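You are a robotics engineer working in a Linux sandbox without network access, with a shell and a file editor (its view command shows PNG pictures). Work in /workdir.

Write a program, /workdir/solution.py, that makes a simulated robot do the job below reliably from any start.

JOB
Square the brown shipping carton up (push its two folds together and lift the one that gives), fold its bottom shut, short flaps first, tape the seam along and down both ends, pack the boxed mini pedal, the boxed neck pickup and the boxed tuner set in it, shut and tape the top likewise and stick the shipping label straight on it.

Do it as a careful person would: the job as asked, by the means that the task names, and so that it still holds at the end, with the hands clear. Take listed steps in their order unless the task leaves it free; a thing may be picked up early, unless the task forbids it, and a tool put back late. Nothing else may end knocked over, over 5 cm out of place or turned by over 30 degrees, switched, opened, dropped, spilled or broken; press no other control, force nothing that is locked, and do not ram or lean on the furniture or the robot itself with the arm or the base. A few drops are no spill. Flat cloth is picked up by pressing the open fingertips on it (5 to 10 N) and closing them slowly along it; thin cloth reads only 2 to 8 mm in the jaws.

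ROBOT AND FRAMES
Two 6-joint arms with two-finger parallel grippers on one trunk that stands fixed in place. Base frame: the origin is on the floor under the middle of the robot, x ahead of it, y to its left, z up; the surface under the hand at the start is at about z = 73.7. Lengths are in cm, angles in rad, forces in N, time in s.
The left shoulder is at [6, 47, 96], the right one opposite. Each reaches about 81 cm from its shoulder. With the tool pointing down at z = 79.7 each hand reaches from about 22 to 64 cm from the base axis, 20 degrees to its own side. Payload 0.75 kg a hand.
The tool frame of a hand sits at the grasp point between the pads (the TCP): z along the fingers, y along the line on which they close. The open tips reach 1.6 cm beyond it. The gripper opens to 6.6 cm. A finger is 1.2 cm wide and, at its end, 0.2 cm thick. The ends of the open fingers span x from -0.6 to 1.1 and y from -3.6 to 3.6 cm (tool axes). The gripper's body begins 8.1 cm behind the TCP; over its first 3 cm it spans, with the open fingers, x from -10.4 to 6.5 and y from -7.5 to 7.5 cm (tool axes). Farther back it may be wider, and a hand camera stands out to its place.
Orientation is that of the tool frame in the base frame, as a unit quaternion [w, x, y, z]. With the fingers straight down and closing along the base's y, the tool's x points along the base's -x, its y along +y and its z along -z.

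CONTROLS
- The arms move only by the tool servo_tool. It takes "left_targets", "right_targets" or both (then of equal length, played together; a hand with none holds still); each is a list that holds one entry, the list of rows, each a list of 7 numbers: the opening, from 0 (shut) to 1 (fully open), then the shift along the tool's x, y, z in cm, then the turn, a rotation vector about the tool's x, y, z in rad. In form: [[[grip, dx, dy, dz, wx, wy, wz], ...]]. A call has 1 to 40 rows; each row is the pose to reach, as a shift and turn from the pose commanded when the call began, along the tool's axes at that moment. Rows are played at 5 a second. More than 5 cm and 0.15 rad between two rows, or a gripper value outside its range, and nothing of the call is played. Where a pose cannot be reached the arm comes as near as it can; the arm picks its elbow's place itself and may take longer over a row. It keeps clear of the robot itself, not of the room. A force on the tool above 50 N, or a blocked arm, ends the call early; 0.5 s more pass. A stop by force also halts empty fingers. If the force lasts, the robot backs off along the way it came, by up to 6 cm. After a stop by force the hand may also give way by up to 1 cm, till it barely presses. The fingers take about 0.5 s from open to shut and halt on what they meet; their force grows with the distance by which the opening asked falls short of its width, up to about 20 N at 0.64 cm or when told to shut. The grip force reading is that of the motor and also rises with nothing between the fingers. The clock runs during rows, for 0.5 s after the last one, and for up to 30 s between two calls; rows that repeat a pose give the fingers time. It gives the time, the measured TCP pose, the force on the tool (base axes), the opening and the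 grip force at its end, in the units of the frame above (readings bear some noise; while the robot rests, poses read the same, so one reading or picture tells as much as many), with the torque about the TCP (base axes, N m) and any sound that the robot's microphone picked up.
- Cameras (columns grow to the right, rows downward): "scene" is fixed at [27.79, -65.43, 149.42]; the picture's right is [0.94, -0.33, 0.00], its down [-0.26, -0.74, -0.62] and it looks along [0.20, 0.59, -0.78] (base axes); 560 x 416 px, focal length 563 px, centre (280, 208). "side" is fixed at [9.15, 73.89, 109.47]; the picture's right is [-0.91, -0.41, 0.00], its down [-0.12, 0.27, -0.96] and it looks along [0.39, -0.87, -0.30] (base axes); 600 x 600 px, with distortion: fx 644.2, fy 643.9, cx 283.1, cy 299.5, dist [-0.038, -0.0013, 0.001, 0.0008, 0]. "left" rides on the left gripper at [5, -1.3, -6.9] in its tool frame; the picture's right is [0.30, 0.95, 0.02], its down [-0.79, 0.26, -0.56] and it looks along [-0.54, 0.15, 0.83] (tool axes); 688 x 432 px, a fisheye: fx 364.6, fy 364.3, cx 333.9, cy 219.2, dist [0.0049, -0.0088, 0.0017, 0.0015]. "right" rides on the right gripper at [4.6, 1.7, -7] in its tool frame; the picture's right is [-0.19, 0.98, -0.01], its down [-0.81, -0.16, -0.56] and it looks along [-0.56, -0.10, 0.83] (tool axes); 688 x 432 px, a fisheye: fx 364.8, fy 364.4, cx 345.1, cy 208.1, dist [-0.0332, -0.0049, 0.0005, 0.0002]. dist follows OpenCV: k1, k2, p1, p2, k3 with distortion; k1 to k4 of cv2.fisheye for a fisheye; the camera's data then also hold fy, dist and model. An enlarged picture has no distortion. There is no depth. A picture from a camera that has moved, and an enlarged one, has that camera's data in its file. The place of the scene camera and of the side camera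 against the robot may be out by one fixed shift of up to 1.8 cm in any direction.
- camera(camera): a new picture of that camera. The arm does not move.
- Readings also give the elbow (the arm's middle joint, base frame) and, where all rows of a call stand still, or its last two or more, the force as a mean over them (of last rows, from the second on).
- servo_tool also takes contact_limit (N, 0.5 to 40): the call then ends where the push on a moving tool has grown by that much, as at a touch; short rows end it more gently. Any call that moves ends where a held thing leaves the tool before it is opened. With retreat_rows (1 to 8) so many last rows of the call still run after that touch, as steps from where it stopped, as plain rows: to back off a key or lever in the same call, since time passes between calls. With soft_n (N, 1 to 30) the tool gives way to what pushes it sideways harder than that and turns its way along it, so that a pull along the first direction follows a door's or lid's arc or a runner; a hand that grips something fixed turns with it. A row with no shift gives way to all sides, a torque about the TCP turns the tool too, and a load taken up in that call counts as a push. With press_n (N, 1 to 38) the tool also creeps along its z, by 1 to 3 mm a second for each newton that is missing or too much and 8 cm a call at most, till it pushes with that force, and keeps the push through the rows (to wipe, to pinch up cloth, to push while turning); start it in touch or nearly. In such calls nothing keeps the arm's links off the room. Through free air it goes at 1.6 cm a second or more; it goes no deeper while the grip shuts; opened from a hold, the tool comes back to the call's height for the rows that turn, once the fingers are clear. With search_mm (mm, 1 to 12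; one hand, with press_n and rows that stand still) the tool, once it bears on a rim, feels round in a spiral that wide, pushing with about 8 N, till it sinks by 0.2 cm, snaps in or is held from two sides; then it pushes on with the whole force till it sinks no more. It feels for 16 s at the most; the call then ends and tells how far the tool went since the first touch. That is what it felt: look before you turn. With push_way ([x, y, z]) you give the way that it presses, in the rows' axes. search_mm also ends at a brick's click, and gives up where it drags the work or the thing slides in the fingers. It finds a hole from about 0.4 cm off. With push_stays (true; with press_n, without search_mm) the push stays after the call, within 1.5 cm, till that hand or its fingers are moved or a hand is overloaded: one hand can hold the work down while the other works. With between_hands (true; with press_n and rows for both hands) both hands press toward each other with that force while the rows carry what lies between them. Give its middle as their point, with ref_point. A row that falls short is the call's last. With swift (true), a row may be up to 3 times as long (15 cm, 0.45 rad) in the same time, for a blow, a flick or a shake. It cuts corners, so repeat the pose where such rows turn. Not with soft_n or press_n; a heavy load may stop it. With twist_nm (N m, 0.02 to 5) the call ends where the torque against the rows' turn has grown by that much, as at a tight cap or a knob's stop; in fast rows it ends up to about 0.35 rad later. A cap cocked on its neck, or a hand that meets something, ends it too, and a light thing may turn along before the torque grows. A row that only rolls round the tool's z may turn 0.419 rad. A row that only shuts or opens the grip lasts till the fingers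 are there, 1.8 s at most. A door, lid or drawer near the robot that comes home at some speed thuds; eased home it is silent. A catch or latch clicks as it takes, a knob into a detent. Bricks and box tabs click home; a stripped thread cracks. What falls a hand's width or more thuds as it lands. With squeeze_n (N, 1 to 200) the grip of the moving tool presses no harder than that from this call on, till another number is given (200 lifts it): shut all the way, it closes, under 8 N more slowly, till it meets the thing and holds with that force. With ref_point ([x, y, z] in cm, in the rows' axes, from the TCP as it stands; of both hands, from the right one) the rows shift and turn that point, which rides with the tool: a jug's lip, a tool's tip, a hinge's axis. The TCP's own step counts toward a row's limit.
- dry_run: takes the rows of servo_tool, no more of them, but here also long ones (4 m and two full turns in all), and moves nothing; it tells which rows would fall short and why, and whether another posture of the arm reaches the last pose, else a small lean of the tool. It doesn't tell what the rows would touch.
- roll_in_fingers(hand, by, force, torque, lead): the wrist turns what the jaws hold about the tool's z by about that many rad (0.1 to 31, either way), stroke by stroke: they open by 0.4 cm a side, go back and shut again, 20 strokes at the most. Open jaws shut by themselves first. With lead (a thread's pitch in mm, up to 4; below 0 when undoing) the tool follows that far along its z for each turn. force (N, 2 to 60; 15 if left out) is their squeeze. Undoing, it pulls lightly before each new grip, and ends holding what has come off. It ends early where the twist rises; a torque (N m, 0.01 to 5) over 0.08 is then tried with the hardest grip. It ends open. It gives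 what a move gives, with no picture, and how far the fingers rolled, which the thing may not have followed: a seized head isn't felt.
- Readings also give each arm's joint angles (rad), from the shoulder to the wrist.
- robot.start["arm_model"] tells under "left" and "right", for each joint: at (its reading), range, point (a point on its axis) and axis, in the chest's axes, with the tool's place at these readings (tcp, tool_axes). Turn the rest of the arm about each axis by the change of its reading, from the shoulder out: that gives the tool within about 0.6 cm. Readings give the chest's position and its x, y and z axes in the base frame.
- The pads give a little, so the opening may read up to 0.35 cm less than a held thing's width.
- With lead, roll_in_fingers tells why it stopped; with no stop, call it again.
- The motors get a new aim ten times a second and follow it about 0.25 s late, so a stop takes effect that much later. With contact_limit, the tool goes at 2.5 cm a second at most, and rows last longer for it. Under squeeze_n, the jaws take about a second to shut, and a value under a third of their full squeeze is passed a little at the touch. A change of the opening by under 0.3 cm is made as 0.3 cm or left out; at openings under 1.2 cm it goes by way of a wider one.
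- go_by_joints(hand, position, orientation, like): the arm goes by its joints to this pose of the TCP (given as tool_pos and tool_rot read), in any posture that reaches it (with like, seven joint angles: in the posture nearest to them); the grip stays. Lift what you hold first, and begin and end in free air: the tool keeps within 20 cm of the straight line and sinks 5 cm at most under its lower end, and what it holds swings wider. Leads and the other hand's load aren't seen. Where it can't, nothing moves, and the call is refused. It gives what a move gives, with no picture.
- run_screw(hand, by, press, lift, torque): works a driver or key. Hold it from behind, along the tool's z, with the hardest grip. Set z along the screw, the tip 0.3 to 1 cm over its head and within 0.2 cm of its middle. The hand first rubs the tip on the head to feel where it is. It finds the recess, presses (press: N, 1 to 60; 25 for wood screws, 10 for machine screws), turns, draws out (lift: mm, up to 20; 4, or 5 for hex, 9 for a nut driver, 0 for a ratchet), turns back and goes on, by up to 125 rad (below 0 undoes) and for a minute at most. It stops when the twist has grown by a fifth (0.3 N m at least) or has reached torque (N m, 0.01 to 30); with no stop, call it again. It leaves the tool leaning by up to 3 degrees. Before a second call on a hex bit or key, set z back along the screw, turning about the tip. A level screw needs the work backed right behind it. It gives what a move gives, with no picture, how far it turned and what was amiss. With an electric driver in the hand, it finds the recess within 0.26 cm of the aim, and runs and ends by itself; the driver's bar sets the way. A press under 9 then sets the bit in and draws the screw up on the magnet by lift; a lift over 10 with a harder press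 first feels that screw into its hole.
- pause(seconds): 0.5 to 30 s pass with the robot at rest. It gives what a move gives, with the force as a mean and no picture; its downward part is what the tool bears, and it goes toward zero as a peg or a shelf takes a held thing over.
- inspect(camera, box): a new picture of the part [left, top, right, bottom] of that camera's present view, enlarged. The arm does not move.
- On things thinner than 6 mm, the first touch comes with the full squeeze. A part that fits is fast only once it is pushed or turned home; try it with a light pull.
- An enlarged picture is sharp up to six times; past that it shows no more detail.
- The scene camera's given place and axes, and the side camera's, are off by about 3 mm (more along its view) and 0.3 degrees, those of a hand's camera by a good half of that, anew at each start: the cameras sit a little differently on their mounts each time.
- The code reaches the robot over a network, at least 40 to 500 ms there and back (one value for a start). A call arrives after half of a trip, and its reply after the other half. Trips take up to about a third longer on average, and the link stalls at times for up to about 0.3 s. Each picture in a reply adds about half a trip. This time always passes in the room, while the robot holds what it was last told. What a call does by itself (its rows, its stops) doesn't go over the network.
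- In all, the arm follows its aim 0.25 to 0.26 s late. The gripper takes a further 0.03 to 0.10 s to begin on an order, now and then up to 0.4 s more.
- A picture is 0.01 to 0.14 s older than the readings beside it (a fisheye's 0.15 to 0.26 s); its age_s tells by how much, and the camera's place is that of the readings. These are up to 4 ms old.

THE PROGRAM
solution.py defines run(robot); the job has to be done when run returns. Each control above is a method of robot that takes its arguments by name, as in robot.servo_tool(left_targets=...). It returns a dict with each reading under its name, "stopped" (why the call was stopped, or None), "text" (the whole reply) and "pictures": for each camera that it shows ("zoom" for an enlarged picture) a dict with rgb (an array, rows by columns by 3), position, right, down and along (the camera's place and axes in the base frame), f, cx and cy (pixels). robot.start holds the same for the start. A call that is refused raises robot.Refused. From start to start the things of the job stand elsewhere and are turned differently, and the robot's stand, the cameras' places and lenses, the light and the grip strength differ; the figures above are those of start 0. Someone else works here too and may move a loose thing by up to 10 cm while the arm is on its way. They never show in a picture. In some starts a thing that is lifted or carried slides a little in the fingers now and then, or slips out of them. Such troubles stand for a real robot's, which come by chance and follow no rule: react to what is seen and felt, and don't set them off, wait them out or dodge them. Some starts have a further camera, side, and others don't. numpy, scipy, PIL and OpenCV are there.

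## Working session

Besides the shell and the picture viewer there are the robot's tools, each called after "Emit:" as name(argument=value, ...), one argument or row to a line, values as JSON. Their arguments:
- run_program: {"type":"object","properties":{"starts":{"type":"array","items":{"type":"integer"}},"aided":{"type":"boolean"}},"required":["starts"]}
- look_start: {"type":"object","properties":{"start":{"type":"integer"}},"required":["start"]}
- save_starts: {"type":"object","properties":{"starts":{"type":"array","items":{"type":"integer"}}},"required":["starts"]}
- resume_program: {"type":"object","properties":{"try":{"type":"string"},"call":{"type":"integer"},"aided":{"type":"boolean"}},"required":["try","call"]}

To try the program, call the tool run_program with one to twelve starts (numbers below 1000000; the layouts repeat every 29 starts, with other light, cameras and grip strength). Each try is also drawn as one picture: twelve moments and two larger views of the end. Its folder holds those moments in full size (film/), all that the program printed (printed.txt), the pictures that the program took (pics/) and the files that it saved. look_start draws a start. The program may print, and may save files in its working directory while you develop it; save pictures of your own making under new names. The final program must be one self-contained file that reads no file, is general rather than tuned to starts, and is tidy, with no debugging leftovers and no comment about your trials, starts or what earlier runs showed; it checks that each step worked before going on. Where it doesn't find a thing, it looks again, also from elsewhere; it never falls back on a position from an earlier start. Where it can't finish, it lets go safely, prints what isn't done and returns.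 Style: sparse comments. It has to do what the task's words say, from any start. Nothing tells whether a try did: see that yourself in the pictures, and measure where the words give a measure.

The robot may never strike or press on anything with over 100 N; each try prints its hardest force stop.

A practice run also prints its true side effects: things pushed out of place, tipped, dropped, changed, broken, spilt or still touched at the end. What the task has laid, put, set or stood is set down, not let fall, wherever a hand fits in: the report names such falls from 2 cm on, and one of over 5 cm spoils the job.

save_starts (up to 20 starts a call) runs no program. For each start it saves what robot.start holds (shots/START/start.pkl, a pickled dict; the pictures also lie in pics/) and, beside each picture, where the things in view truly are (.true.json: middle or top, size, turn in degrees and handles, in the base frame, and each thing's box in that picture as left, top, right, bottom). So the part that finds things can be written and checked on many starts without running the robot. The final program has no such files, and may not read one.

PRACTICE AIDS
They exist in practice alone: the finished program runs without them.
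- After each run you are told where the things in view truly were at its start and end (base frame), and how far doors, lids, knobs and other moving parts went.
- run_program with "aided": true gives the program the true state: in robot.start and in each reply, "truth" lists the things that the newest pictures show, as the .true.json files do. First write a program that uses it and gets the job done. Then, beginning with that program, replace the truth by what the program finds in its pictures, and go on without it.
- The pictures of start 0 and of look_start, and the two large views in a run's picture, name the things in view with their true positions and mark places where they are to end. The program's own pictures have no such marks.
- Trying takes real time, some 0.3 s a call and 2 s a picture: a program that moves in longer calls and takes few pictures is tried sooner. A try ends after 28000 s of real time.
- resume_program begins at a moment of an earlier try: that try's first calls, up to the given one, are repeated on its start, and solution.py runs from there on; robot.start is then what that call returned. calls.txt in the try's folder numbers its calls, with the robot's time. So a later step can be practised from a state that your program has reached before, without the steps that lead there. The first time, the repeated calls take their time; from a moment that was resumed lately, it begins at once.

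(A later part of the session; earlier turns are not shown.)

```bash
cd /workdir && cat src/e_job.py | head -420
```

```text
# ---------------------------------------------------------------- the job

LONG, SHORT, WALL, FLAP, BOARD = 24.0, 17.0, 10.1, 8.55, 0.36
END, SIDE = LONG / 2 + BOARD, SHORT / 2 + BOARD
BOXES = {"mini pedal": vec(10.8, 5.5, 4.2), "neck pickup": vec(10.0, 5.2, 3.6), "tuner set": vec(11.2, 5.0, 3.8)}
ROLLER, ROLLER_RADIUS, HANDLE = vec(14.1, -5, 0), 1.25, vec(-5.2, -1.75, -1.0)
HANGING = Rz(-PI / 2) @ Ry(PI / 2)
JAWS = 6.6
PACKING_LEAN = [(0.43, 0.0)]
ANY_LEAN = sorted(((t, s) for t in np.arange(0, 0.71, 0.1) for s in np.arange(-0.4, 0.41, 0.1)),
                  key=lambda lean: lean[0] + 3 * abs(lean[1]))


def outline(x0, x1, y0, y1, step=1.0):
    corners = np.array([(x0, y0, 0), (x1, y0, 0), (x1, y1, 0), (x0, y1, 0), (x0, y0, 0)], float)
    return np.concatenate([np.linspace(a, b, int(norm(b - a) / step) + 2) for a, b in zip(corners, corners[1:])])


GUN_OUTLINE = np.concatenate([outline(-15.4, -2, -3, -0.5), outline(-2, 9, -5, 6.3), outline(9, 15.4, -6.3, 0)])
FEEDER_OUTLINE = outline(-6, 9, -6.5, 6.5)


def gap_to(frame, size, points):
    """The least distance, seen from above, between a box and some points."""
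    return norm(np.maximum(np.abs(frame.local(points)[:, :2]) - size[:2] / 2, 0)).min()


def hinged(hinge, degrees, radius, lift):
    """A point over a flap that is folded inward from upright: its distance from the middle, and its height."""
    a = rad(degrees)
    return vec(hinge - radius * np.sin(a) + lift * np.cos(a), radius * np.cos(a) + lift * np.sin(a))


class Job:
    SURVEY = [((28, 16, 110), 0, 0), ((40, 16, 106), -1.3, 0), ((46, 30, 104), -1.7, -0.05), ((38, 34, 94), -1.5, 0.7),
              ((30, 34, 108), -0.8, 0.15), ((26, 46, 108), 0, 0.1), ((36, 26, 104), 0.9, -0.1), ((42, 15, 100), 0, -0.1)]
    HOME = vec(41, -6)

    def __init__(self, robot):
        self.body = Body(robot)
        self.left, self.right = self.arms = self.body.arms
        self.move, self.travel, self.look = self.body.move, self.body.travel, self.body.look
        self.table = 74.0
        self.boxes, self.carton, self.rim = {}, None, FLAP + WALL

    def spot(self, xy, yaw=0.0, height=0.0):
        return Frame(vec(*xy[:2], self.table + height), Rz(yaw))

    def between(self, a, b, u):
        return self.spot(a.p + u * (b.p - a.p), a.yaw + u * wrap(b.yaw - a.yaw))

    def both(self, goal):
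        return {arm: goal(arm.side) for arm in self.arms}

    def survey(self):
        for arm in self.arms:
            self.body.jump(arm, arm.solve(arm.aim.p + UP, DOWN))
        views = []
        for p, azimuth, tilt in self.SURVEY:
            self.move(self.both(lambda s: Goal(vec(1, s, 1) * p, pointing(s * azimuth, tilt), 1.0)),
                      20.0, swing=True, hold=3)
            views += [self.look(arm) for arm in self.arms]
            if p[1] > 40:
                views.append(self.look("scene"))
        self.views = views
        return calibrate(self.body, views, self.table + 2)

    def feel(self, goals, depth=2.0):
        """Lowers the fingertips from their goals till they touch; gives the height that each arm reads there."""
        heights, lags = {}, {arm: [] for arm in goals}
        for step in np.arange(0, depth, 0.2):
            moving = [arm for arm in goals if arm not in heights]
            self.move({arm: goals[arm]._replace(p=goals[arm].p - step * UP) for arm in moving}, 3.0)
            for arm in moving:
                lags[arm].append(arm.lag[2])
                if arm.lag[2] < min(max(lags[arm][-4:]) - 0.3, -0.25):
                    heights[arm] = arm.tip[2]
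            if len(heights) == len(goals):
                return {arm: heights[arm] for arm in goals}
        raise Failed("the fingers felt nothing")

    # ------------------------------------------------------------ the three boxes

    def box_grasp(self, frame, size, leans):
        """The first of the leans at which the left hand can take a box across its width."""
        for tilt, sideways in leans:
            goals = [tip_at(frame.p + R @ vec(-0.5, 0, size[2] / 2 - 2.4), R @ Rx(sideways) @ pointing(0, tilt), 1.0)
                     for R in (frame.R, frame.R @ Rz(PI))]
            goal = max(goals, key=lambda g: self.left.ease(g, 9))
            if self.left.ease(goal, 9) > 0.03:
                return goal

    def take_box(self, name, leans):
        """Lifts a box; gives its frame in the tool's axes."""
        arm, size = self.left, BOXES[name]
        for _ in range(4):
            frame = self.see_box(name)
            goal = self.box_grasp(frame, size, leans)
            self.travel({arm: goal._replace(p=goal.p + 5 * UP)}, self.table + 12)
            goal = goal._replace(p=goal.p + arm.lag * vec(1, 1, 0))
            self.move({arm: goal._replace(p=goal.p + 1.6 * UP)}, 6.0)
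            if arm.lag[2] > -0.5 and self.move({arm: goal}, 6.0):
                self.move({arm: Goal(grip=0.0)}, hold=4, squeeze_n=14)
                held = arm.now
                arm.weight = 1.5
                self.move({arm: Goal(goal.p + 7 * UP)}, 8.0)
                if abs(arm.gap - size[1]) < 0.6:
                    middle = (frame.p - held.p) @ held.R * vec(1, 0, 1)
                    up = unit(UP @ held.R * vec(1, 0, 1))
                    return Frame(middle, np.c_[np.cross(Y, up), Y, up])
                self.move({arm: Goal(goal.p)}, 6.0)
            self.let_go(arm, 8)
        raise Failed(f"the {name} could not be picked up")

    def let_go(self, arm, rise, grip=1.0):
        arm.weight, arm.balance, arm.contact = 0.0, np.zeros(3), TIP
        self.move({arm: Goal(grip=grip, push=NO_PUSH)}, hold=2)
        self.move({arm: Goal(arm.aim.p + rise * UP)}, 10.0)

    @staticmethod
    def holding(frame, held, push=NO_PUSH):
        """The goal that brings a held thing to a frame."""
        R = frame.R @ held.R.T
        return Goal(frame.p - R @ held.p, R, None, push)

    def clear_bench(self):
        """Moves aside the boxes that lie where the carton and the hands need room."""
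        swept = [self.between(self.carton, self.opening_place(), u) for u in (0, 0.33, 0.66, 1)]
        needed = np.concatenate(
            [f.world(level_grid(np.linspace(-14, 14, 15), np.linspace(-29, 12, 15), 0).reshape(-1, 3)) for f in swept]
            + [f.world(outline(-2.5, 2.5, 12, 16.5)) for f in swept]
            + [[self.spot(self.HOME, a).at(17.5, 0, 0) for a in np.arange(0, 2 * PI, 0.1)]])
        for name, size in BOXES.items():
            if gap_to(self.boxes[name], size, needed) > 1.0 and self.box_grasp(self.boxes[name], size, PACKING_LEAN):
                continue
            others = [self.boxes[n].world(outline(-s[0] / 2, s[0] / 2, -s[1] / 2, s[1] / 2))
                      for n, s in BOXES.items() if n != name]
            taken = np.concatenate([needed, self.label.world(FEEDER_OUTLINE)] + others)
            held = self.take_box(name, ANY_LEAN)
            place = self.parking_place(size, taken)
            self.travel({self.left: self.holding(place._replace(p=place.p + 2 * UP), held)}, self.table + 13)
            self.move({self.left: self.holding(place, held)}, 4.0)
            self.let_go(self.left, 8)
            self.boxes[name] = place

    def parking_place(self, size, taken):
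        places = [self.spot((x, y), yaw, size[2] / 2) for x in range(34, 50, 2) for y in range(14, 50, 2)
                  for yaw in (-PI / 2, -PI / 4, 0)]
        return min(places, key=lambda f: 30 * max(0, 2.5 - gap_to(f, size, taken)) + 0.1 * f.p[1]
                   + self.clutter(f, size))

    def stow(self, name, turn, route):
        """Takes a box into the carton; the route gives its middle's distance across the carton, and its height."""
        arm, trim = self.left, np.zeros(3)
        held = self.take_box(name, PACKING_LEAN)

        def at(y, z, x=0.0):
            return self.holding(Frame(self.carton.at(x, y, z) + trim, self.carton.R @ turn), held)

        self.travel({arm: at(*route[0], -24)}, self.table + 20)
        self.move({arm: at(*route[0])})
        self.carton, held = self.see_load(name)
        self.move({arm: [at(*step) for step in route[:3]]}, 8.0)
        trim = arm.lag
        self.move({arm: [at(*step) for step in route[3:]]}, 4.0)
        arm.weight = 0.0
        self.move({arm: Goal(grip=min(1.0, (BOXES[name][1] + 1) / JAWS))}, hold=2)
        self.move({arm: [Goal(arm.aim.p + 3 * self.carton.R @ turn @ UP), at(route[2][0], 23)]}, 8.0)

    def shove(self):
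        """Pushes the first box up against the near wall; the hand leans, so that its wide part stays in the middle."""
        R = self.carton.R @ Rx(-0.29) @ pointing(0, 0.3)
        route = [tip_at(self.carton.at(0, y, z), R, 0.0, tip=vec(0.25, 0, 1.6))
                 for y, z in ((-3, 8), (-1.9, 5.5), (-1.9, 3), (-3.7, 3), (-2.7, 3.5), (-3, 22))]
        self.travel({self.left: route[0]}, self.table + 22)
        self.move({self.left: route}, 6.0)

    def pack(self):
        """The boxes go in the middle, where they leave room to bend the short flaps down."""
        self.stow("neck pickup", Rx(-0.4), [(-4, 24), (-4, 15), (-4, 9), (-4.5, 6), (-4.5, 3.4)])
        self.shove()
        self.stow("mini pedal", Rz(PI / 2), [(1.5, 23), (1.5, 19), (2.7, 15), (2.7, 8), (3.7, 7.5), (3.2, 7.5), (3.2, 2.4)])
        self.stow("tuner set", Rz(PI / 2), [(1.5, 23), (1.5, 19), (2.3, 15), (2.3, 6.4)])

    # ------------------------------------------------------------ squaring up

    def opening_place(self):
        """A place for the flat carton that is near the robot, where the arms push hardest."""
        others = np.concatenate([self.gun.world(GUN_OUTLINE), self.label.world(FEEDER_OUTLINE)])

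        def cost(place):
            x, y = np.concatenate([self.between(self.carton, place, u).local(others) for u in (0.33, 0.66, 1)]).T[:2]
            fingers = np.minimum(4 - np.abs(x), 27 - np.abs(y + 8.5))
            board = np.minimum(15 - np.abs(x), 22 - np.abs(y + 8.5))
            return place.p[0] + 0.3 * place.p[1] + 15 * abs(place.yaw) + np.maximum(fingers, board).clip(0).sum()

        return min((self.spot((x, y), yaw) for x in range(36, 44, 2) for y in range(-12, 4)
                    for yaw in (-0.15, 0, 0.15)), key=cost)

    def drag(self, flat, target):
        """Presses both hands on the flat carton and slides it."""
        def press(u, z, force):
            places = self.both(lambda s: self.between(flat, target, u).at(0, 9 * s, z - 0.2 * s))
            return {arm: tip_at(p, arm.upright(p), 0.0, -force * UP) for arm, p in places.items()}

        self.travel(press(0, 3, 0), self.table + 12)
        self.follow([press(0, 1.2, 0)] + [press(u, 1.1, 3) for u in np.linspace(0, 1, 5)] + [press(1, 4, 0)], 6.0)
        self.carton = target

    def poke(self, arm, frame, y, z, force=(0, 0), tilt=0.3):
        """The goal for the edge of the shut fingertips, used like a chisel on a fold."""
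        p, R = frame.at(0, y, z + self.floor[arm]), frame.R @ Rx(-arm.side * tilt)
        forward = np.clip((norm(p + 21.6 * R[:, 2] - arm.shoulder) - 56.5) / 13, 0, 0.4)
        return tip_at(p, R @ pointing(0, forward), 0.0, frame.R @ vec(0, *force), vec(0, -0.2 * arm.side, 1.6))

    def folds(self, frame, angle, force=0.0, slack=0.0):
        """Goals for both hands on the two folds of the carton when it has opened by an angle."""
        lean = np.interp(angle, [55, 93], [0.3, 0.76])
        y, z = -LONG / 2 - SHORT * np.cos(rad(angle)), BOARD + SHORT * np.sin(rad(angle))
        push = force * unit(vec(LONG / 2 - y, -z))
        return {self.left: self.poke(self.left, frame, LONG / 2 + slack, 0.3, (-push[0], 0), lean),
                self.right: self.poke(self.right, frame, y - slack, z, push, min(lean, 0.55))}

    def seat_on_folds(self, flat, nudge):
        """Sets the fingertips level with the two creases; a little higher or lower, the carton stays flat."""
        def beside(z):
            return {self.left: self.poke(self.left, flat, 13.3, z), self.right: self.poke(self.right, flat, -30.3, z)}

        self.floor = dict.fromkeys(self.arms, 0.0)
        self.travel(beside(2), self.table + 12)
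        felt = self.feel(beside(0.7))
        if max(abs(z - self.table) for z in felt.values()) > 0.65:
            return False
        for (arm, z), extra in zip(felt.items(), nudge):
            self.floor[arm] = z - self.table - 0.06 - 0.6 * abs(arm.aim.R[2, 0]) + extra
        wanted = self.folds(flat, 2)
        for _ in range(4):
            self.follow([self.folds(flat, 2, slack=1.2), self.folds(flat, 2, slack=0.3), self.folds(flat, 2, 3)], 2.5)
            errors = {arm: wanted[arm].p[2] - arm.now.p[2] for arm in self.arms}
            if max(map(abs, errors.values())) < 0.08:
                break
            self.move(self.folds(flat, 2, slack=1.0), 2.5)
            self.floor = {arm: self.floor[arm] + np.clip(errors[arm], -0.3, 0.3) for arm in self.arms}
        return abs(self.span() - 41.35) < 0.7

    def span(self):
        return norm(self.left.tip - self.right.tip)

    def open_tube(self):
        """Pushes the two folds together and lifts the right one; gives the carton's frame."""
        for nudge in ((0, 0), (-0.08, 0.08), (0.06, 0.1), (0, -0.1), (-0.1, 0), (0.1, 0), (0, 0.18), (0, 0)):
            flat = self.see_flat()
            place = self.opening_place()
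            if self.seat_on_folds(flat, nudge):
                self.follow([self.folds(self.between(flat, place, u), 2, 5) for u in np.linspace(0, 1, 4)], 6.0)
                flat, most = place, 640 / (place.p[0] - 6 + 29 * abs(place.yaw))
                steps = ((9, 7), (9, 13), (11, most), (20, 9), (35, 6))
                if (all(self.move(self.folds(flat, *step), 3.5) and self.span() > 38.6 for step in steps)
                        and self.span() < 40.2):
                    return flat
                self.follow([self.folds(flat, 6, 4), self.folds(flat, 2, 3)], 5.0)
            self.move(self.folds(flat, 2, slack=1.5), 4.0)
        raise Failed("the carton would not open")

    def square_up(self):
        """Opens the carton and bends the tube past square, so that it stays when it springs back."""
        self.drag(self.see_flat(), self.opening_place())
        flat = self.open_tube()
        home = self.spot((36, max(self.gun.world(GUN_OUTLINE)[:, 1].max() + 17, -17)))
        self.follow([self.folds(flat, angle, 6) for angle in (45, 55)]
                    + [self.folds(home, angle, 6) for angle in (55, 68, 80, 93)], 6.0)

        def corner(angle, force):
            return self.poke(self.right, home, -LONG / 2 - SHORT * np.cos(rad(angle)),
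                             BOARD + SHORT * np.sin(rad(angle)), (0, -force), 0.45)

        self.move({self.right: corner(96, 15)}, 4.0)
        self.move({self.left: [self.poke(self.left, home, y, z, tilt=0.76)
                               for y, z in ((12.7, 0.6), (15, 8), (34, 22))]}, 10.0)
        self.move({self.right: [corner(*step) for step in ((103, 14), (111, 12), (120, 10), (128, 9), (135, 9))]},
                  6.0, hold=25)
        self.move({self.right: [corner(angle, 5) for angle in (130, 118, 106, 95, 87)]}, 6.0)
        self.move({self.right: [self.poke(self.right, home, y, z, tilt=0.55) for y, z in ((-13.5, 19.5), (-20, 24))]}, 8.0)
        self.carton = home

    def follow(self, steps, speed, **options):
        return self.move({arm: [step[arm] for step in steps] for arm in steps[0]}, speed, **options)

    # ------------------------------------------------------------ turning the carton

    def clasp(self, frame, roll, half, force=0.0):
        """Goals for two open hands that hold the carton between their fingertips, which grip only if set square."""
        tilt = PI / 2 - 0.12 * np.cos(roll)
        return self.both(lambda s: tip_at(frame.at(0, s * half, 0), frame.R @ Ry(roll) @ pointing(-s * PI / 2, tilt),
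                                          0.7, -s * force * frame.R[:, 1]))

    def tumble(self, start, end, half, rolls):
        """Gives the carton a quarter turn just above the bench; start and end lie midway between the hands."""
        self.follow([self.clasp(start, rolls[0], half + gap, force) for gap, force in ((3, 0), (0.3, 0), (0, 7))], 6.0)
        route = []
        for u in np.linspace(0, 1, 7):
            height = (vec(start.p[2], end.p[2]) - self.table) @ vec(np.cos(u * PI / 2), np.sin(u * PI / 2))
            frame = self.between(start, end, u)
            route.append(self.clasp(self.spot(frame.p, frame.yaw, height + 1.8), np.interp(u, [0, 1], rolls), half, 7))
        held = abs(self.span() - 2 * half) < 1.0 and self.follow(route, 8.0) and abs(self.span() - 2 * half) < 1.0
        if held:
            self.move(self.clasp(end, rolls[1], half, 7), 4.0)
        self.move({arm: Goal(push=NO_PUSH) for arm in self.arms})
        self.move({arm: Goal(arm.aim.p - 3 * arm.aim.R[:, 2]) for arm in self.arms}, 6.0)
        return held

    def stand_up(self):
        """Stands the lying tube on its top flaps."""
        lying = self.see_carton("lying")
        start, end = self.spot(lying.p, lying.yaw, SIDE + 2), self.spot(self.HOME + (2, 0), 0, FLAP + WALL / 2)
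        self.travel(self.clasp(start, 0, END + 3), self.table + 24)
        self.tumble(start, end, END, (0, PI / 2))
        self.carton = self.spot(self.HOME, PI / 2)

    def turn_over(self):
        """Turns the carton from its top flaps onto an end, and on onto its taped bottom."""
        carton = self.see_carton("shut")
        start = self.spot(carton.p, wrap(carton.yaw, PI), 14.5)
        self.travel(self.clasp(start, PI / 2, SIDE + 3), self.table + 26)
        self.tumble(start, self.spot(self.HOME - (3, 0), 0, END), SIDE, (PI / 2, 0))
        self.tumble(self.spot(self.HOME + (2, 0), 0, 14), self.spot(self.HOME - (3, 0), 0, 9.45), SIDE, (PI / 2, 0))
        self.rim = WALL + BOARD * 2 / 3

    def swivel(self, carton, target):
        """Pinches the upright long flap on the right and slides the carton to the target."""
        def pinch(u, rise, grip):
            frame = self.spot(carton.p + u * (target.p - carton.p), carton.yaw + u * (target.yaw - carton.yaw))
            return Goal(frame.at(0, BOARD / 2 - SIDE, self.rim + rise), frame.R @ DOWN, grip, NO_PUSH)

        self.travel({self.right: pinch(0, 12.5, 0.8)}, self.table + self.rim + 13)
        self.move({self.right: pinch(0, 5.5, 0.8)}, 8.0)
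        self.move({self.right: Goal(grip=0.0)}, hold=3, squeeze_n=200)
        self.move({self.right: [pinch(u, 5.7, 0.0) for u in np.linspace(0, 1, 13)]}, 8.0)
        self.let_go(self.right, 7.5, 0.6)

    # ------------------------------------------------------------ flaps

    def fold_short_flaps(self, carton):
        """Both hands bend the short flaps far past level and hold them there, since they spring back."""
        top = self.spot(carton.p, wrap(carton.yaw + PI / 2, PI), self.rim - BOARD)
        aside = dict.fromkeys(self.arms, 0.0)

        def bend(angle, force=0.0, off=0.0):
            y, z = hinged(END - BOARD / 2 + off, angle, 6, 0.5)
            tilt = np.interp(angle, [0, 80, 125, 160], [1.2, 0.52, 0.5, 0.25])
            return {arm: tip_at(top.at(aside[arm], arm.side * y, z), top.R @ pointing(-arm.side * PI / 2, tilt), 0.55,
                                -force * top.R @ vec(0, arm.side * np.cos(rad(angle)), np.sin(rad(angle))))
                    for arm in self.arms}

        self.travel(bend(0, off=4), top.p[2] + 13)
        self.follow([bend(0)] + [bend(angle, 2.5) for angle in (15, 30, 45, 60, 72)], 7.0)
        aside = {arm: arm.lag @ top.R[:, 0] for arm in self.arms}
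        self.follow([bend(angle, 3) for angle in (80, 95, 110, 125)], 6.0)
        if max(norm(arm.lag) for arm in self.arms) < 1.3:
            self.follow([bend(angle, 3) for angle in (140, 155)], 6.0, hold=25)
            self.follow([bend(angle) for angle in (140, 125)], 10.0)
        self.follow([bend(angle) for angle in (105, 85, 60)] + [bend(30, off=2)], 10.0)

    def fold_long_flaps(self, carton):
        """Folds both long flaps at once, so that the carton does not slide."""
        top = self.spot(carton.p, carton.yaw, self.rim)

        def bend(angle, force=0.0, off=0.0):
            y, z = hinged(SIDE - BOARD / 2 + off, angle, 6, np.interp(angle, [0, 90], [0.5, 0.9]))
            return self.both(lambda s: tip_at(top.at(0, s * y, z), top.R @ pointing(-s * PI / 2, 1.1), 0.5,
                                              -force * top.R @ vec(0, s * np.cos(rad(angle)), np.sin(rad(angle)))))

        self.travel(bend(0, off=4), top.p[2] + 12)
        self.follow([bend(0), bend(15, 4), bend(32, 4)], 6.0)
        free = self.span() < 15.2
        if free:
            self.follow([bend(angle, 4) for angle in (45, 60, 75, 88)], 6.0, hold=20)
            self.follow([bend(angle) for angle in (70, 50)], 10.0)
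        self.follow([bend(25), bend(0, off=4)], 10.0)
        return free

    # ------------------------------------------------------------ tape

    def gun_goal(self, attitude):
        """The goal for an attitude of the gun: its handle's place, its heading and its dip."""
        x, y, z, heading, dip = attitude
        R = Rz(heading) @ Ry(dip)
        return self.holding(Frame(vec(x, y, self.table + z) - R @ HANDLE, R), self.held_gun)

    def carry_gun(self, start, end):
        return self.move({self.right: [self.gun_goal(attitude) for attitude in np.linspace(start, end, 7)]}, 12.0)

    def gun_attitudes(self):
        x, y, _ = self.gun.world(HANDLE)
        return vec(x, y, 20, self.gun.yaw, 0.2), vec(50, -34, 31, -1.9, PI / 2)

    def take_gun(self):
        arm, gun = self.right, self.see_gun()
        goal = tip_at(gun.at(-5, -1.75, -2.7), gun.R @ pointing(0, 0.22), 0.7, tip=vec(0.25, 0, 1.6))
        self.travel({arm: goal._replace(p=goal.p + 6 * UP)}, self.table + 14)
        self.move({arm: goal._replace(p=goal.p + arm.lag)}, 6.0)
        self.move({arm: Goal(grip=0.0)}, hold=4, squeeze_n=200)
        arm.weight, arm.balance = 4.0, vec(-8, 0, 1)
        self.move({arm: Goal(goal.p + 17 * UP)}, 8.0)
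        self.see_held_gun()
        self.carry_gun(*self.gun_attitudes())

    def put_gun_back(self):
        arm, (lying, hanging) = self.right, self.gun_attitudes()
        self.body.sweep(arm, arm.solve(*self.gun_goal(hanging + (0, 0, self.rim - 7, 0, 0))[:2]))
        self.carry_gun(hanging, lying)
        self.move({arm: [self.holding(self.gun._replace(p=self.gun.p + rise * UP), self.held_gun) for rise in (5, 0)]}, 6.0)
        self.let_go(arm, 10, 0.8)

    def rolling(self, top, x, z, lean, force=(0, 0), sway=0.0):
        """The goal that has the gun's roller at x and z in the plane of the seam."""
        R = top.R @ Rx(-sway) @ Ry(-lean) @ HANGING
        return self.holding(Frame(top.at(x, 0, z) - R @ ROLLER, R), self.held_gun, top.R @ vec(force[0], 0, force[1]))

    def straight_wrist(self, top, x):
```

```bash
cd /workdir && sed -n 420,481p src/e_job.py; echo ------; cat dev/e.py; echo ------; cat dev/hook.py; echo -----; cat mk.py out.sh tail.sh dev/env.py dev/sub.py dev/mont.py dev/mosaic.py; ls runs | tail -100 | tr '\n' ' '; du -sh runs; df -h /workdir | tail -1
```

```text
    def straight_wrist(self, top, x):
        """The lean and the sway of the gun, with its roller at x, at which the wrist is straight."""
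        def crook(angles):
            q = self.right.solve(*self.rolling(top, x, ROLLER_RADIUS, angles[0], sway=angles[1])[:2])
            return q[4] * vec(np.cos(q[3]), np.sin(q[3]))

        return least_squares(crook, [0.25, 0.0]).x

    def tape(self, carton):
        """Runs one strip up the far wall, along the seam and down the near wall, and cuts it there."""
        arm, top, r = self.right, self.spot(carton.p, carton.yaw, self.rim + BOARD), ROLLER_RADIUS
        trim = np.zeros(3)

        def goal(*step):
            return self.rolling(top._replace(p=top.world(trim)), *step)

        def roll(*steps, speed=4.0):
            self.move({arm: [goal(*step) for step in steps]}, speed)
            x, z = steps[-1][:2]
            error = vec(x, 0, z) - top.local(arm.now.p + arm.now.R @ arm.contact)
            trim[:] = np.clip(trim + 0.8 * error, -1.5, 1.5) * (0, 1, z < 0)
            tape_report(self, top, steps[-1])

        def press(x, y, azimuth, tilt, grip):
            R = top.R @ pointing(azimuth, tilt)
            self.travel({self.left: tip_at(top.at(x, y, 7), R, grip)}, top.p[2] + 8)
            self.move({self.left: [tip_at(top.at(x, y, 1.0), R, grip, -4 * UP),
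                                   tip_at(top.at(x, y, 0.8 * np.sin(tilt)), R, grip, -11 * UP)]}, 5.0)

        self.see_held_gun()
        arm.contact, arm.balance = self.held_gun.world(ROLLER), self.held_gun.at(2, 0, 0)
        press(-3, 0, -0.3, 0.6, 1.0)
        self.travel({arm: goal(END + r + 1.5, 3, 0)}, top.p[2] + 22)
        roll((END + r + 1, -5.6, 0))
        roll((END + r, -5.6, -0.03), (END + r, -5.6, -0.03, (-3, 0)))
        roll((END + r, -5.6, -0.03, (-7, 0)))
        roll((END + r, -3, -0.03, (-7, 1)))
        roll((END + r, -0.2, -0.03, (-7, 1)))
        roll((END + 1, r + 0.3, 0, (-7, 0)), speed=2.0)
        roll((END - 2.5, r, 0, (-2, -7)))
        roll((3.5, r, 0.05, (-1, -7)))
        press(6, 5, -1.3, 1.1, 0.4)
        lean, sway = self.straight_wrist(top, -7)
        roll((-1, r, 0.1, (-1, -7)))
        roll((-7, r, lean - 0.3, (-1, -7)))
        roll((-7, r + 0.6, lean - 0.25, (0, 0), sway), (-7, r + 0.6, lean - 0.15, (0, 0), sway))
        after = arm.solve(*goal(-7, r + 0.6, lean + 0.15, (0, 0), sway)[:2], bend=-1)
        self.body.sweep(arm, after)
        roll((-7, r + 0.6, lean + 0.25, (0, 0), sway), (-6.5, r + 0.6, lean + 0.3))
        roll((-6.5, r, lean + 0.3, (0, -7)), (-11, r, lean + 0.3, (-1, -7)))
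        roll((-11.5, r, 1.0, (0, -5)))
        roll((-END - 0.6, r, 1.0, (-1, -6)), (-END - r - 0.8, 0.6, 1.0, (-1, -3)))
        roll((-END - r - 0.8, -0.6, 1.0, (0, -1)))
        roll((-END - r, -0.6, 1.0, (7, -1)))
        roll((-END - r, -3, 1.0, (7, -1)))
        roll((-END - r, -6.3, 1.0, (7, -1)))
        for lean in (0.85, 0.75, 0.65):
            roll((-END - r, -6.3, lean, (7, 0)))
        roll((-END - r - 2, -6, 0.8), (-END - r - 3, 4, 0.8))
        self.let_go(self.left, 6)
        self.move({self.left: Goal(self.left.aim.p + vec(0, 16, 4)), arm: goal(-12, 8, 0.7)})

------
def run(robot):
  try:
    j=begin(robot); a=j.left; b=j.right; c=j.carton; roll=-PI/2
    top=j.spot(c.p,wrap(c.yaw,PI),j.rim+BOARD-.2); top=top._replace(p=top.at(0,4.45,0))
    def g(x,z,grip,pitch): return tip_at(top.at(x,0,z),top.R@pointing(0,PI/2-pitch,roll),grip,tip=vec(.25,0,1.6))
    def w(x,z,F,grip=.55): return tip_at(top.at(x,0,z),top.R@pointing(PI/2,.45),grip,-F*UP)
    def rep(cam):
        zoom(j,cam,top.p,8); t=T['shipping label']; print(ROB.n,top.local(a.tip),a.lag,b.lag,a.gap,top.local(vec(*t['centre'])),t['yaw']+90,t['tilt'],t['foot_top_z'],j.body.heard); j.body.heard=''
    j.travel({a:g(-3,8,0,.3),b:gaze(top.at(0,0,2),1.4,1.0,30)},j.table+22); rep(b); mark(j,'over')
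    j.move({a:g(-3,4.5,0,.3)},4.0); rep(b)
    j.move({a:[g(-3.7,3,0,.35),g(-4.1,1.2,0,.45)]},4.0); rep(b)
    j.travel({b:w(2.5,3,0)},top.p[2]+8); j.move({b:[w(2.5,.5,0),w(2.5,.4,6)]},4.0); rep('scene')
    j.move({a:g(-4.1,1.8,.2,.45)},4.0,hold=2); j.move({a:g(-8,2,.2,.45)},4.0); rep('scene')
    j.move({a:g(-14,5,1,.45)},8.0); rep(a)
    j.move({b:w(-3.5,.4,6)},4.0); rep(a)
    j.let_go(b,10); rep(a); mark(j,'stuck')
  except Exception: print(traceback.format_exc()[-300:])
------
import pickle, zlib, time, builtins, traceback
np.set_printoptions(precision=2,suppress=True,linewidth=200)
_f=open('out.txt','w')
def print(*a):
    _f.write(' '.join(str(x) for x in a)+'\n'); _f.flush()
T={}; MARKS={}
class Cnt:
    def __init__(s,r,n): s._r=r; s.n=n; s.Refused=r.Refused; s.start=r.start; s.last=r.start; s.see(r.start)
    def see(s,r):
        for t in r.get('truth',[]): T[t['name'].replace('brown shipping carton ','')]=t
    def __getattr__(s,k):
        f=getattr(s._r,k)
        def g(**kw):
            s.n+=1
            try: r=f(**kw)
            except s.Refused as e: print('  REFUSED',k,str(e)[:200]); raise
            s.see(r)
            if 'clock' in r and 'left_tool_pos' in r:
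                s.last=r
                extra=[l[:170] for l in r['text'].split('\n') if not l.startswith(('left_','right_','clock','chest','left joints','right joints','stops so far','stopped','heard: rip'))]
                if extra: print('  !',s.n,extra)
                if r['stopped']: print('  STOP',s.n,r['stopped'][:110])
            return r
        return g
_between=Arm.between; _clip=[0]
def between(s,a,b,u,swing):
    if u==1:
        d=s.shortfall(b.p,b.R,s.bend)
        if d>.3 and _clip[0]!=ROB.n: _clip[0]=ROB.n; print('  CLIP',ROB.n,s.name,round(d,1),s.solve(b.p,b.R,s.bend))
        assert d<7
    return _between(s,a,b,u,swing)
Arm.between=between
class _P(pickle.Pickler):
    def persistent_id(s,o):
        if o is ROB: return 'ROB'
        if isinstance(o,type) and globals().get(o.__name__) is o and o.__module__==Arm.__module__: return o.__name__
class _U(pickle.Unpickler):
    def persistent_load(s,k): return globals().get(k)
def dumps(o):
    import io; f=io.BytesIO(); _P(f).dump(o); return zlib.compress(f.getvalue(),1)
def loads(b):
    import io; return _U(io.BytesIO(zlib.decompress(b))).load()
def mark(job,tag=''):
    MARKS[ROB.n]=dumps((job,T)); pickle.dump(MARKS,open('cl.pkl','wb')); print('== mark',tag,ROB.n,'t',ROB.last.get('clock'))
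def begin(robot):
    global ROB
    ROB=Cnt(robot,RES['n'] if RES else 0)
    if RES:
        job,t=loads(bytes.fromhex(RES['s'])); T.update({**t,**T}); return job
def ctruth(tag=''):
    c=T.get('brown shipping carton',{})
    print(tag,'carton',c.get('centre'),c.get('yaw'),c.get('tilt'),' '.join(''.join(w[0] for w in n.split())+'=%g'%round(t['now']) for n,t in sorted(T.items()) if abs(t.get('now',0))>1.9 and n not in('back wall','right wall')))
def ef(b): return ' '.join(f"{a.name[0]} lag={a.lag.round(1)} F={a.force.round()}" for a in b.arms)
def t_table(): return T['brown shipping carton']['foot_top_z'][0] if 'boxed mini pedal' not in T else T['boxed mini pedal']['foot_top_z'][0]
def t_flat(z):
    c=T['brown shipping carton']; return Frame(vec(*c['centre'][:2],z),Rz(rad(c['yaw']+90)))
def t_stand(z):
    f,k,l,r=[vec(*T[n]['centre']) for n in('brown shipping carton','back wall','left wall','right wall')]
    return Frame(vec(*((f+k)/2)[:2],z),Rz(np.arctan2(*(r-l)[1::-1])))
def t_gun(ref):
    g=T['red tape gun']; c=vec(*g['centre']); u=unit(vec(-9.35,-1.8,0)); w=unit(vec(*g['handles'][0])-c)
    R=rot(np.arange(0,6.283,.003)[:,None]*w)@rot(unit(np.cross(u,w)+1e-9)*np.arccos(np.clip(u@w,-1,1)))
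    e=(np.degrees(np.arccos(np.clip(R[:,2,2],-1,1)))-g['tilt'])**2+wrap(np.degrees(np.arctan2(R[:,1,0],R[:,0,0]))-g['yaw'],360)**2*(1-R[:,2,0]**2)+.002*np.degrees(norm(rotvec(R.transpose(0,2,1)@ref)))**2
    return Frame(c,R[e.argmin()])
DATA=[]
def record(j,kind,views):
    pickle.dump(dumps(dict(kind=kind,views=views,T=T,table=j.table,rim=j.rim,n=ROB.n)),open('d_%03d_%s.pkl'%(ROB.n,kind),'wb'))
def t_box(n,z):
    t=T['boxed '+n]; return Frame(vec(*t['centre']),Rz(rad(t['yaw'])))
def d_first(j):
    j.table=z=t_table(); j.carton=t_flat(z); j.boxes={n:t_box(n,z) for n in BOXES}
    t=T['shipping label']; j.label=Frame(vec(*t['centre']),Rz(rad(t['yaw']+90))); j.gun=t_gun(np.eye(3)); record(j,'survey',j.views); j.views=None
def d_box(j,n):
    f=j.boxes[n]; az=np.arctan2(*(f.p-j.left.shoulder)[1::-1])
    j.travel({j.left:gaze(f.p,az,.3+max(0,norm(f.p-j.left.shoulder)-60)*.04,24)},j.table+14); j.move({j.left:Goal()},hold=1); record(j,'box',[j.look(j.left)])
    j.boxes[n]=t_box(n,j.table); return j.boxes[n]
def d_flat(j):
    c=j.carton; j.travel(j.both(lambda s:gaze(c.at(0,-8.5+10*s,0),-s*1.2,.45,32)),j.table+14); j.move({j.left:Goal()},hold=1); record(j,'flat',[j.look(a) for a in j.arms])
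    j.carton=t_flat(j.table); return j.carton
def d_carton(j,kind):
    h=9 if kind=='lying' else j.rim-3
    j.travel(j.both(lambda s:gaze(vec(*j.carton.p[:2],j.table+h),-s*1.1,.7,40)),j.table+h+14); j.move({j.left:Goal()},hold=1); record(j,kind,[j.look(a) for a in (*j.arms,'scene')])
    j.carton=t_flat(j.table) if kind=='lying' else t_stand(j.table); ctruth(kind); return j.carton
Job.see_box=d_box; Job.see_flat=d_flat; Job.see_carton=d_carton
Job.clutter=lambda j,f,s: max(0,f.p[1]-27)*.3
Job.opened=lambda j: (print('opened?',T['left wall']['now'],norm(j.left.tip-j.right.tip)),T['left wall']['now']>15)[1]
Job.check_flaps=lambda j: (ctruth('long'),print(ef(j.body)))
def d_gun(j):
    g=j.gun; j.travel({j.right:gaze(g.p,g.yaw*.5,.15,30)},j.table+26); j.move({j.right:Goal()},hold=1); record(j,'gun',[j.look(j.right),j.look('scene')]); return t_gun(g.R)
def d_held(j):
    record(j,'held',[j.look(j.right)]+([j.look('scene'),j.look(j.left)] if MORE[0] else [])); n=j.right.now; g=t_gun(n.R@DOWN@Ry(.3)); j.held_gun=Frame((g.p-n.p)@n.R,n.R.T@g.R)
MORE=[0]
def tape_report(j,top,s):
    j.look(j.right); n=j.right.now; g=t_gun(n.R@DOWN@Ry(.3)); c=T['brown shipping carton']
    print(ROB.n,s if isinstance(s,str) else np.round(s[:3],2),'at',top.local(g.world(ROLLER)).round(1),'slip',np.degrees(rotvec((n.R@DOWN@Ry(.3)).T@g.R)).round(),'read',top.local(n.p+n.R@j.right.contact).round(1),'dq',(100*(j.right.q-j.right.reading-j.right.offset)).round().astype(int),c['centre'],c['yaw'],c['tilt'],[round(T[k+(' bottom' if j.rim>15 else ' top')+' flap']['now']) for k in('front','back')],j.body.heard.replace('heard: ','')); j.body.heard=''
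LOG=[]; _cmd=Arm.command
def logcmd(j):
    a=j.right; r=ROB.last; ax,pt,p,R=a.links(a.reading); b=Arm('right'); q=b.solve(*a.sent,bend=a.bend)
    LOG.append((q-a.reading,np.cross(ax,p-pt)@vec(*r['right_contact_force'])+ax@vec(*r['right_moment'])*100)); pickle.dump(LOG,open('log.pkl','wb'))
Job.see_gun=d_gun; Job.see_held_gun=d_held
def trace(j):
    f=Body.play
    def play(s,*a,**k):
        r=f(s,*a,**k); c=T['brown shipping carton']
        if TR[0]: print(ROB.n,c['centre'],c['yaw'],c['tilt'],' '.join(''.join(w[0] for w in n.split())+'=%g'%round(t['now']) for n,t in sorted(T.items()) if abs(t.get('now',0))>4 and n not in('back wall','right wall')),*[a.lag.round(1) for a in s.arms])
        return r
    Body.play=play
TR=[1]
def d_load(j,name):
    j.travel({j.right:gaze(vec(*j.carton.p[:2],j.table+15),1.1,.7,40)},j.table+26); j.move({j.right:Goal()},hold=1); record(j,'load',[j.look(j.right),j.look(j.left)])
    c=t_stand(j.table); j.carton=j.spot(c.p,wrap(c.yaw+PI/2,PI)-PI/2); n=j.left.now; b=t_box(name,0)
    up=UP@pointing(0,.43); print('load',T['boxed '+name],(b.p-n.p)@n.R)
    return j.carton,Frame((b.p-n.p)@n.R,np.c_[np.cross(Y,up),Y,up])
Job.see_load=d_load
def btruth(j):
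    c=t_stand(j.table); c=j.spot(c.p,wrap(c.yaw+PI/2,PI)-PI/2)
    print(*[(n[:4],c.local(t_box(n,0).p).round(1).tolist(),round(np.degrees(wrap(t_box(n,0).yaw-c.yaw,PI/2))),T['boxed '+n]['tilt']) for n in BOXES])
ZS=[]
def zoom(j,cam,p,r):
    v=j.look(cam); c=v.project(p); s=r/norm(p-v.p)*v.focal[0]; h,w=v.rgb.shape[:2]
    z=j.look(cam,[int(max(0,c[0]-s*1.4)),int(max(0,c[1]-s)),int(min(w,c[0]+s*1.4)),int(min(h,c[1]+s))]).rgb
    ZS.append(cv2.resize(z if cam=='scene' else z[::-1,::-1],(392,280),interpolation=cv2.INTER_AREA)); L=ZS+[0*ZS[0]]*(-len(ZS)%4)
    cv2.imwrite('z.png',np.vstack([np.hstack(L[i:i+4]) for i in range(0,len(L),4)])[...,::-1])
-----
import sys,pickle,glob,os
res=None
src=''.join(open(f).read() for f in sorted(glob.glob('src/*.py')))
if sys.argv[1:]==['final']: open('solution.py','w').write(src.rstrip()+'\n'); sys.exit()
if len(sys.argv)>2:
    a=sys.argv[1]; d=glob.glob('runs/%03d_*'%int(a) if a.isdigit() else 'runs/'+a)[0]; n=int(sys.argv[2])
    cl=pickle.load(open(d+'/cl.pkl','rb')); res={'n':n,'s':cl[n].hex()}
open('solution.py','w').write('RES=%r\n'%res+src+open('dev/hook.py').read()+open('dev/e.py').read())
#!/bin/bash
D=$(ls -d runs/* | tail -1); N=$(basename $D | cut -d_ -f1)
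for d in runs/${N}_*; do echo "# $d"; cut -c1-${2:-170} $d/out.txt | head -${1:-45}; done
#!/bin/bash
# usage: tail.sh n cols height
D=$(ls -d runs/* | tail -1); python3 dev/mont.py $2 $3 $(ls $D/pics/*.png | tail -$1)
import glob,sys,os,json
RES=None; ROB=object()
for _n in sorted(glob.glob('src/*.py')): exec(compile(open(_n).read(),_n,'exec'))
exec(open('dev/hook.py').read().replace("_f=open('out.txt','w')\ndef print","def _print").replace('Arm.between=between',''))
import re,sys
def replace(path,name,new):
    s=open(path).read()
    m=re.search(r'^( *)(@\w+\n *)?(def|class) '+name+r'\b.*\n',s,re.M); ind=len(m.group(1))
    e=re.compile(r'^ {0,%d}\S'%ind,re.M).search(s,m.end()); end=e.start() if e else len(s)
    s=s[:m.start()]+(new.strip('\n')+('\n\n' if ind else '\n\n\n') if new else '')+s[end:]
    open(path,'w').write(s)
def swap(path,a,b,n=1):
    s=open(path).read(); assert s.count(a)>=1 and (n==0 or s.count(a)==n),(s.count(a),a); open(path,'w').write(s.replace(a,b))
J='src/e_job.py'; B='src/b_robot.py'; C='src/c_view.py'; D='src/d_see.py'; H='dev/hook.py'; A='src/a_math.py'
import sys
from PIL import Image
def mont(files,out='m.png',cols=3,h=None):
    ims=[Image.open(f).convert('RGB') for f in files]
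    if h: ims=[i.resize((int(i.width*h/i.height),h),Image.LANCZOS) for i in ims]
    w=max(i.width for i in ims); hh=max(i.height for i in ims)
    cols=min(cols,len(ims))
    W=Image.new('RGB',(w*cols,hh*((len(ims)+cols-1)//cols)))
    from PIL import ImageDraw
    d=ImageDraw.Draw(W)
    for k,m in enumerate(ims):
        W.paste(m,(w*(k%cols),hh*(k//cols))); d.text((w*(k%cols)+3,hh*(k//cols)+3),'/'.join(files[k].split('/')[-3:]).replace('pics/',''),fill=(255,255,0))
    W.save(out)
if __name__=='__main__':
    mont(sys.argv[3:],cols=int(sys.argv[1]),h=int(sys.argv[2]) or None)
exec(open('dev/env.py').read())
ims=[]
for f in sys.argv[1:]:
    d=loads(pickle.load(open(f,'rb'))); g=level_grid(np.arange(85,10,-.16),np.arange(65,-70,-.16),d['table'])
    S=[]
    for v in d['views']:
        im,ok=v.sample(g); px=v.project(g)
        if v.arm: ok&=(px[...,1]<190)
        S.append(np.where(ok[...,None],im,np.nan))
    m=np.nan_to_num(np.nanmedian(S,0)).astype(np.uint8)
    for x in(20,40,60): cv2.line(m,(0,int((85-x)/.16)),(15,int((85-x)/.16)),(255,255,0))
    for y in(-40,-20,0,20,40): cv2.line(m,(int((65-y)/.16),450),(int((65-y)/.16),470),(255,255,0))
    ims.append(m)
if len(ims)%2: ims.append(0*m)
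cv2.imwrite('m.png',np.vstack([np.hstack(ims[i:i+2]) for i in range(0,len(ims),2)])[...,::-1])
002_start0 003_start2 004_start0 005_start1 006_start0 007_start16 008_start16 009_start2 010_start2 011_start3 012_start3 013_start3 014_start3 015_start2 016_start2 017_start2 018_start2 019_start2 020_start2 021_start2 022_start2 023_start2 024_start2 025_start2 026_start2 027_start2 028_start2 029_start2 030_start2 031_start2 032_start2 033_start2 034_start2 035_start2 036_start2 036_start5 037_start2 038_start0 038_start18 038_start3 038_start7 039_start0 039_start16 039_start2 040_start0 040_start2 041_start0 042_start0 043_start0 044_start0 045_start0 046_start0 047_start0 048_start0 049_start0 050_start0 051_start0 052_start0 053_start0 054_start2 055_start2 056_start14 056_start16 056_start17 056_start2 056_start7 057_start14 058_start14 059_start14 060_start14 061_start14 062_start14 063_start14 064_start14 065_start14 066_start14 067_start14 068_start14 069_start14 070_start14 071_start14 072_start14 073_start14 074_start14 1.3G	runs
/dev/vda        252G  2.8G   79G   4% /
```

```bash
cd /workdir && ls runs/*/d_*.pkl | tr '\n' ' ' && python3 dev/mosaic.py runs/056_start{2,7,16,17}/d_*_survey.pkl
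```

```text
runs/039_start0/d_027_survey.pkl runs/039_start0/d_031_flat.pkl runs/039_start0/d_051_lying.pkl runs/039_start0/d_062_open.pkl runs/039_start0/d_070_half.pkl runs/039_start0/d_081_half.pkl runs/039_start16/d_027_survey.pkl runs/039_start16/d_030_box.pkl runs/039_start16/d_044_box.pkl runs/039_start16/d_059_flat.pkl runs/039_start16/d_073_flat.pkl runs/039_start16/d_085_flat.pkl runs/039_start16/d_097_flat.pkl runs/039_start16/d_109_flat.pkl runs/039_start2/d_027_survey.pkl runs/039_start2/d_031_flat.pkl runs/039_start2/d_046_flat.pkl runs/039_start2/d_061_flat.pkl runs/039_start2/d_076_flat.pkl runs/039_start2/d_088_flat.pkl runs/040_start0/d_027_survey.pkl runs/040_start0/d_031_flat.pkl runs/040_start0/d_056_lying.pkl runs/040_start0/d_067_open.pkl runs/040_start0/d_075_half.pkl runs/040_start0/d_086_half.pkl runs/040_start2/d_027_survey.pkl runs/040_start2/d_031_flat.pkl runs/040_start2/d_052_flat.pkl runs/040_start2/d_071_flat.pkl runs/041_start0/d_056_lying.pkl runs/042_start0/d_056_lying.pkl runs/042_start0/d_067_open.pkl runs/042_start0/d_075_half.pkl runs/042_start0/d_086_half.pkl runs/043_start0/d_086_half.pkl runs/044_start0/d_086_half.pkl runs/045_start0/d_067_open.pkl runs/045_start0/d_087_half.pkl runs/045_start0/d_098_half.pkl runs/046_start0/d_067_open.pkl runs/047_start0/d_067_open.pkl runs/048_start0/d_067_open.pkl runs/049_start0/d_067_open.pkl runs/049_start0/d_096_open.pkl runs/049_start0/d_132_open.pkl runs/049_start0/d_168_open.pkl runs/050_start0/d_067_open.pkl runs/050_start0/d_094_open.pkl runs/051_start0/d_067_open.pkl runs/056_start14/d_027_survey.pkl runs/056_start14/d_030_box.pkl runs/056_start14/d_038_box.pkl runs/056_start14/d_052_box.pkl runs/056_start14/d_067_flat.pkl runs/056_start14/d_084_flat.pkl runs/056_start14/d_108_flat.pkl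 runs/056_start14/d_132_flat.pkl runs/056_start14/d_160_lying.pkl runs/056_start14/d_171_open.pkl runs/056_start14/d_181_half.pkl runs/056_start14/d_192_half.pkl runs/056_start16/d_027_survey.pkl runs/056_start16/d_030_box.pkl runs/056_start16/d_044_box.pkl runs/056_start16/d_058_box.pkl runs/056_start16/d_073_flat.pkl runs/056_start16/d_102_lying.pkl runs/056_start16/d_113_open.pkl runs/056_start16/d_123_half.pkl runs/056_start16/d_134_half.pkl runs/056_start17/d_027_survey.pkl runs/056_start17/d_030_box.pkl runs/056_start17/d_044_box.pkl runs/056_start17/d_058_box.pkl runs/056_start17/d_073_flat.pkl runs/056_start17/d_093_flat.pkl runs/056_start17/d_124_lying.pkl runs/056_start17/d_135_open.pkl runs/056_start17/d_145_half.pkl runs/056_start17/d_156_half.pkl runs/056_start2/d_027_survey.pkl runs/056_start2/d_031_flat.pkl runs/056_start2/d_060_lying.pkl runs/056_start2/d_071_open.pkl runs/056_start2/d_081_half.pkl runs/056_start2/d_092_half.pkl runs/056_start7/d_027_survey.pkl runs/056_start7/d_030_box.pkl runs/056_start7/d_043_box.pkl runs/056_start7/d_058_flat.pkl runs/056_start7/d_088_lying.pkl runs/056_start7/d_099_open.pkl runs/056_start7/d_109_half.pkl runs/056_start7/d_120_half.pkl runs/057_start14/d_067_flat.pkl runs/057_start14/d_084_flat.pkl runs/057_start14/d_113_lying.pkl runs/057_start14/d_124_open.pkl runs/057_start14/d_136_half.pkl runs/057_start14/d_147_half.pkl runs/058_start14/d_147_half.pkl runs/058_start14/d_158_folded.pkl runs/058_start14/d_162_gun.pkl runs/058_start14/d_167_held.pkl runs/058_start14/d_171_held.pkl runs/058_start14/d_174_held.pkl runs/058_start14/d_177_held.pkl runs/058_start14/d_180_held.pkl runs/058_start14/d_183_held.pkl runs/058_start14/d_186_held.pkl runs/058_start14/d_192_held.pkl runs/058_start14/d_195_held.pkl runs/058_start14/d_198_held.pkl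 runs/058_start14/d_207_held.pkl runs/058_start14/d_212_held.pkl runs/058_start14/d_215_held.pkl runs/058_start14/d_218_held.pkl runs/058_start14/d_221_held.pkl runs/058_start14/d_224_held.pkl runs/058_start14/d_227_held.pkl runs/058_start14/d_230_held.pkl runs/058_start14/d_233_held.pkl runs/058_start14/d_236_held.pkl runs/059_start14/d_169_held.pkl runs/059_start14/d_176_tape.pkl runs/059_start14/d_179_tape.pkl runs/059_start14/d_182_tape.pkl runs/059_start14/d_185_tape.pkl runs/059_start14/d_188_tape.pkl runs/059_start14/d_191_tape.pkl runs/059_start14/d_194_tape.pkl runs/059_start14/d_197_tape.pkl runs/059_start14/d_203_tape.pkl runs/059_start14/d_206_tape.pkl runs/059_start14/d_209_tape.pkl runs/059_start14/d_212_tape.pkl runs/059_start14/d_215_tape.pkl runs/059_start14/d_218_tape.pkl runs/059_start14/d_221_tape.pkl runs/059_start14/d_224_tape.pkl runs/059_start14/d_227_tape.pkl runs/059_start14/d_230_tape.pkl runs/059_start14/d_233_tape.pkl runs/059_start14/d_236_tape.pkl runs/059_start14/d_239_tape.pkl runs/059_start14/d_242_tape.pkl runs/060_start14/d_169_held.pkl runs/060_start14/d_176_tape.pkl runs/060_start14/d_179_tape.pkl runs/060_start14/d_182_tape.pkl runs/060_start14/d_185_tape.pkl runs/060_start14/d_188_tape.pkl runs/060_start14/d_191_tape.pkl runs/060_start14/d_194_tape.pkl runs/060_start14/d_197_tape.pkl runs/060_start14/d_203_tape.pkl runs/060_start14/d_206_tape.pkl runs/060_start14/d_209_tape.pkl runs/060_start14/d_212_tape.pkl runs/060_start14/d_215_tape.pkl runs/060_start14/d_218_tape.pkl runs/060_start14/d_221_tape.pkl runs/060_start14/d_224_tape.pkl runs/060_start14/d_227_tape.pkl runs/060_start14/d_230_tape.pkl runs/060_start14/d_233_tape.pkl runs/060_start14/d_236_tape.pkl runs/060_start14/d_239_tape.pkl runs/060_start14/d_242_tape.pkl runs/060_start14/d_245_tape.pkl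 runs/060_start14/d_248_tape.pkl runs/061_start14/d_265_gun.pkl runs/061_start14/d_272_shut.pkl runs/061_start14/d_292_up.pkl runs/062_start14/d_263_gun.pkl runs/062_start14/d_269_shut.pkl runs/062_start14/d_285_up.pkl runs/065_start14/d_269_shut.pkl runs/065_start14/d_287_up.pkl runs/066_start14/d_299_up.pkl runs/067_start14/d_302_box.pkl runs/067_start14/d_313_load.pkl runs/067_start14/d_323_box.pkl runs/067_start14/d_334_load.pkl runs/067_start14/d_341_box.pkl runs/067_start14/d_354_box.pkl runs/067_start14/d_365_load.pkl runs/067_start14/d_375_up.pkl runs/068_start14/d_302_box.pkl runs/068_start14/d_314_load.pkl runs/068_start14/d_323_box.pkl runs/068_start14/d_335_load.pkl runs/068_start14/d_342_box.pkl runs/068_start14/d_354_load.pkl runs/069_start14/d_302_box.pkl runs/069_start14/d_317_box.pkl runs/069_start14/d_332_box.pkl runs/069_start14/d_346_box.pkl runs/069_start14/d_360_box.pkl runs/070_start14/d_302_box.pkl runs/070_start14/d_314_load.pkl runs/070_start14/d_323_box.pkl runs/070_start14/d_335_load.pkl runs/070_start14/d_342_box.pkl runs/070_start14/d_355_box.pkl runs/070_start14/d_369_box.pkl runs/070_start14/d_381_load.pkl runs/070_start14/d_391_packed.pkl runs/070_start14/d_403_half.pkl runs/070_start14/d_414_half.pkl runs/071_start14/d_425_folded.pkl runs/071_start14/d_429_gun.pkl runs/071_start14/d_434_held.pkl runs/071_start14/d_436_held.pkl runs/071_start14/d_506_shut.pkl /workdir/dev/mosaic.py:10: RuntimeWarning: All-NaN slice encountered
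  m=np.nan_to_num(np.nanmedian(S,0)).astype(np.uint8)
```

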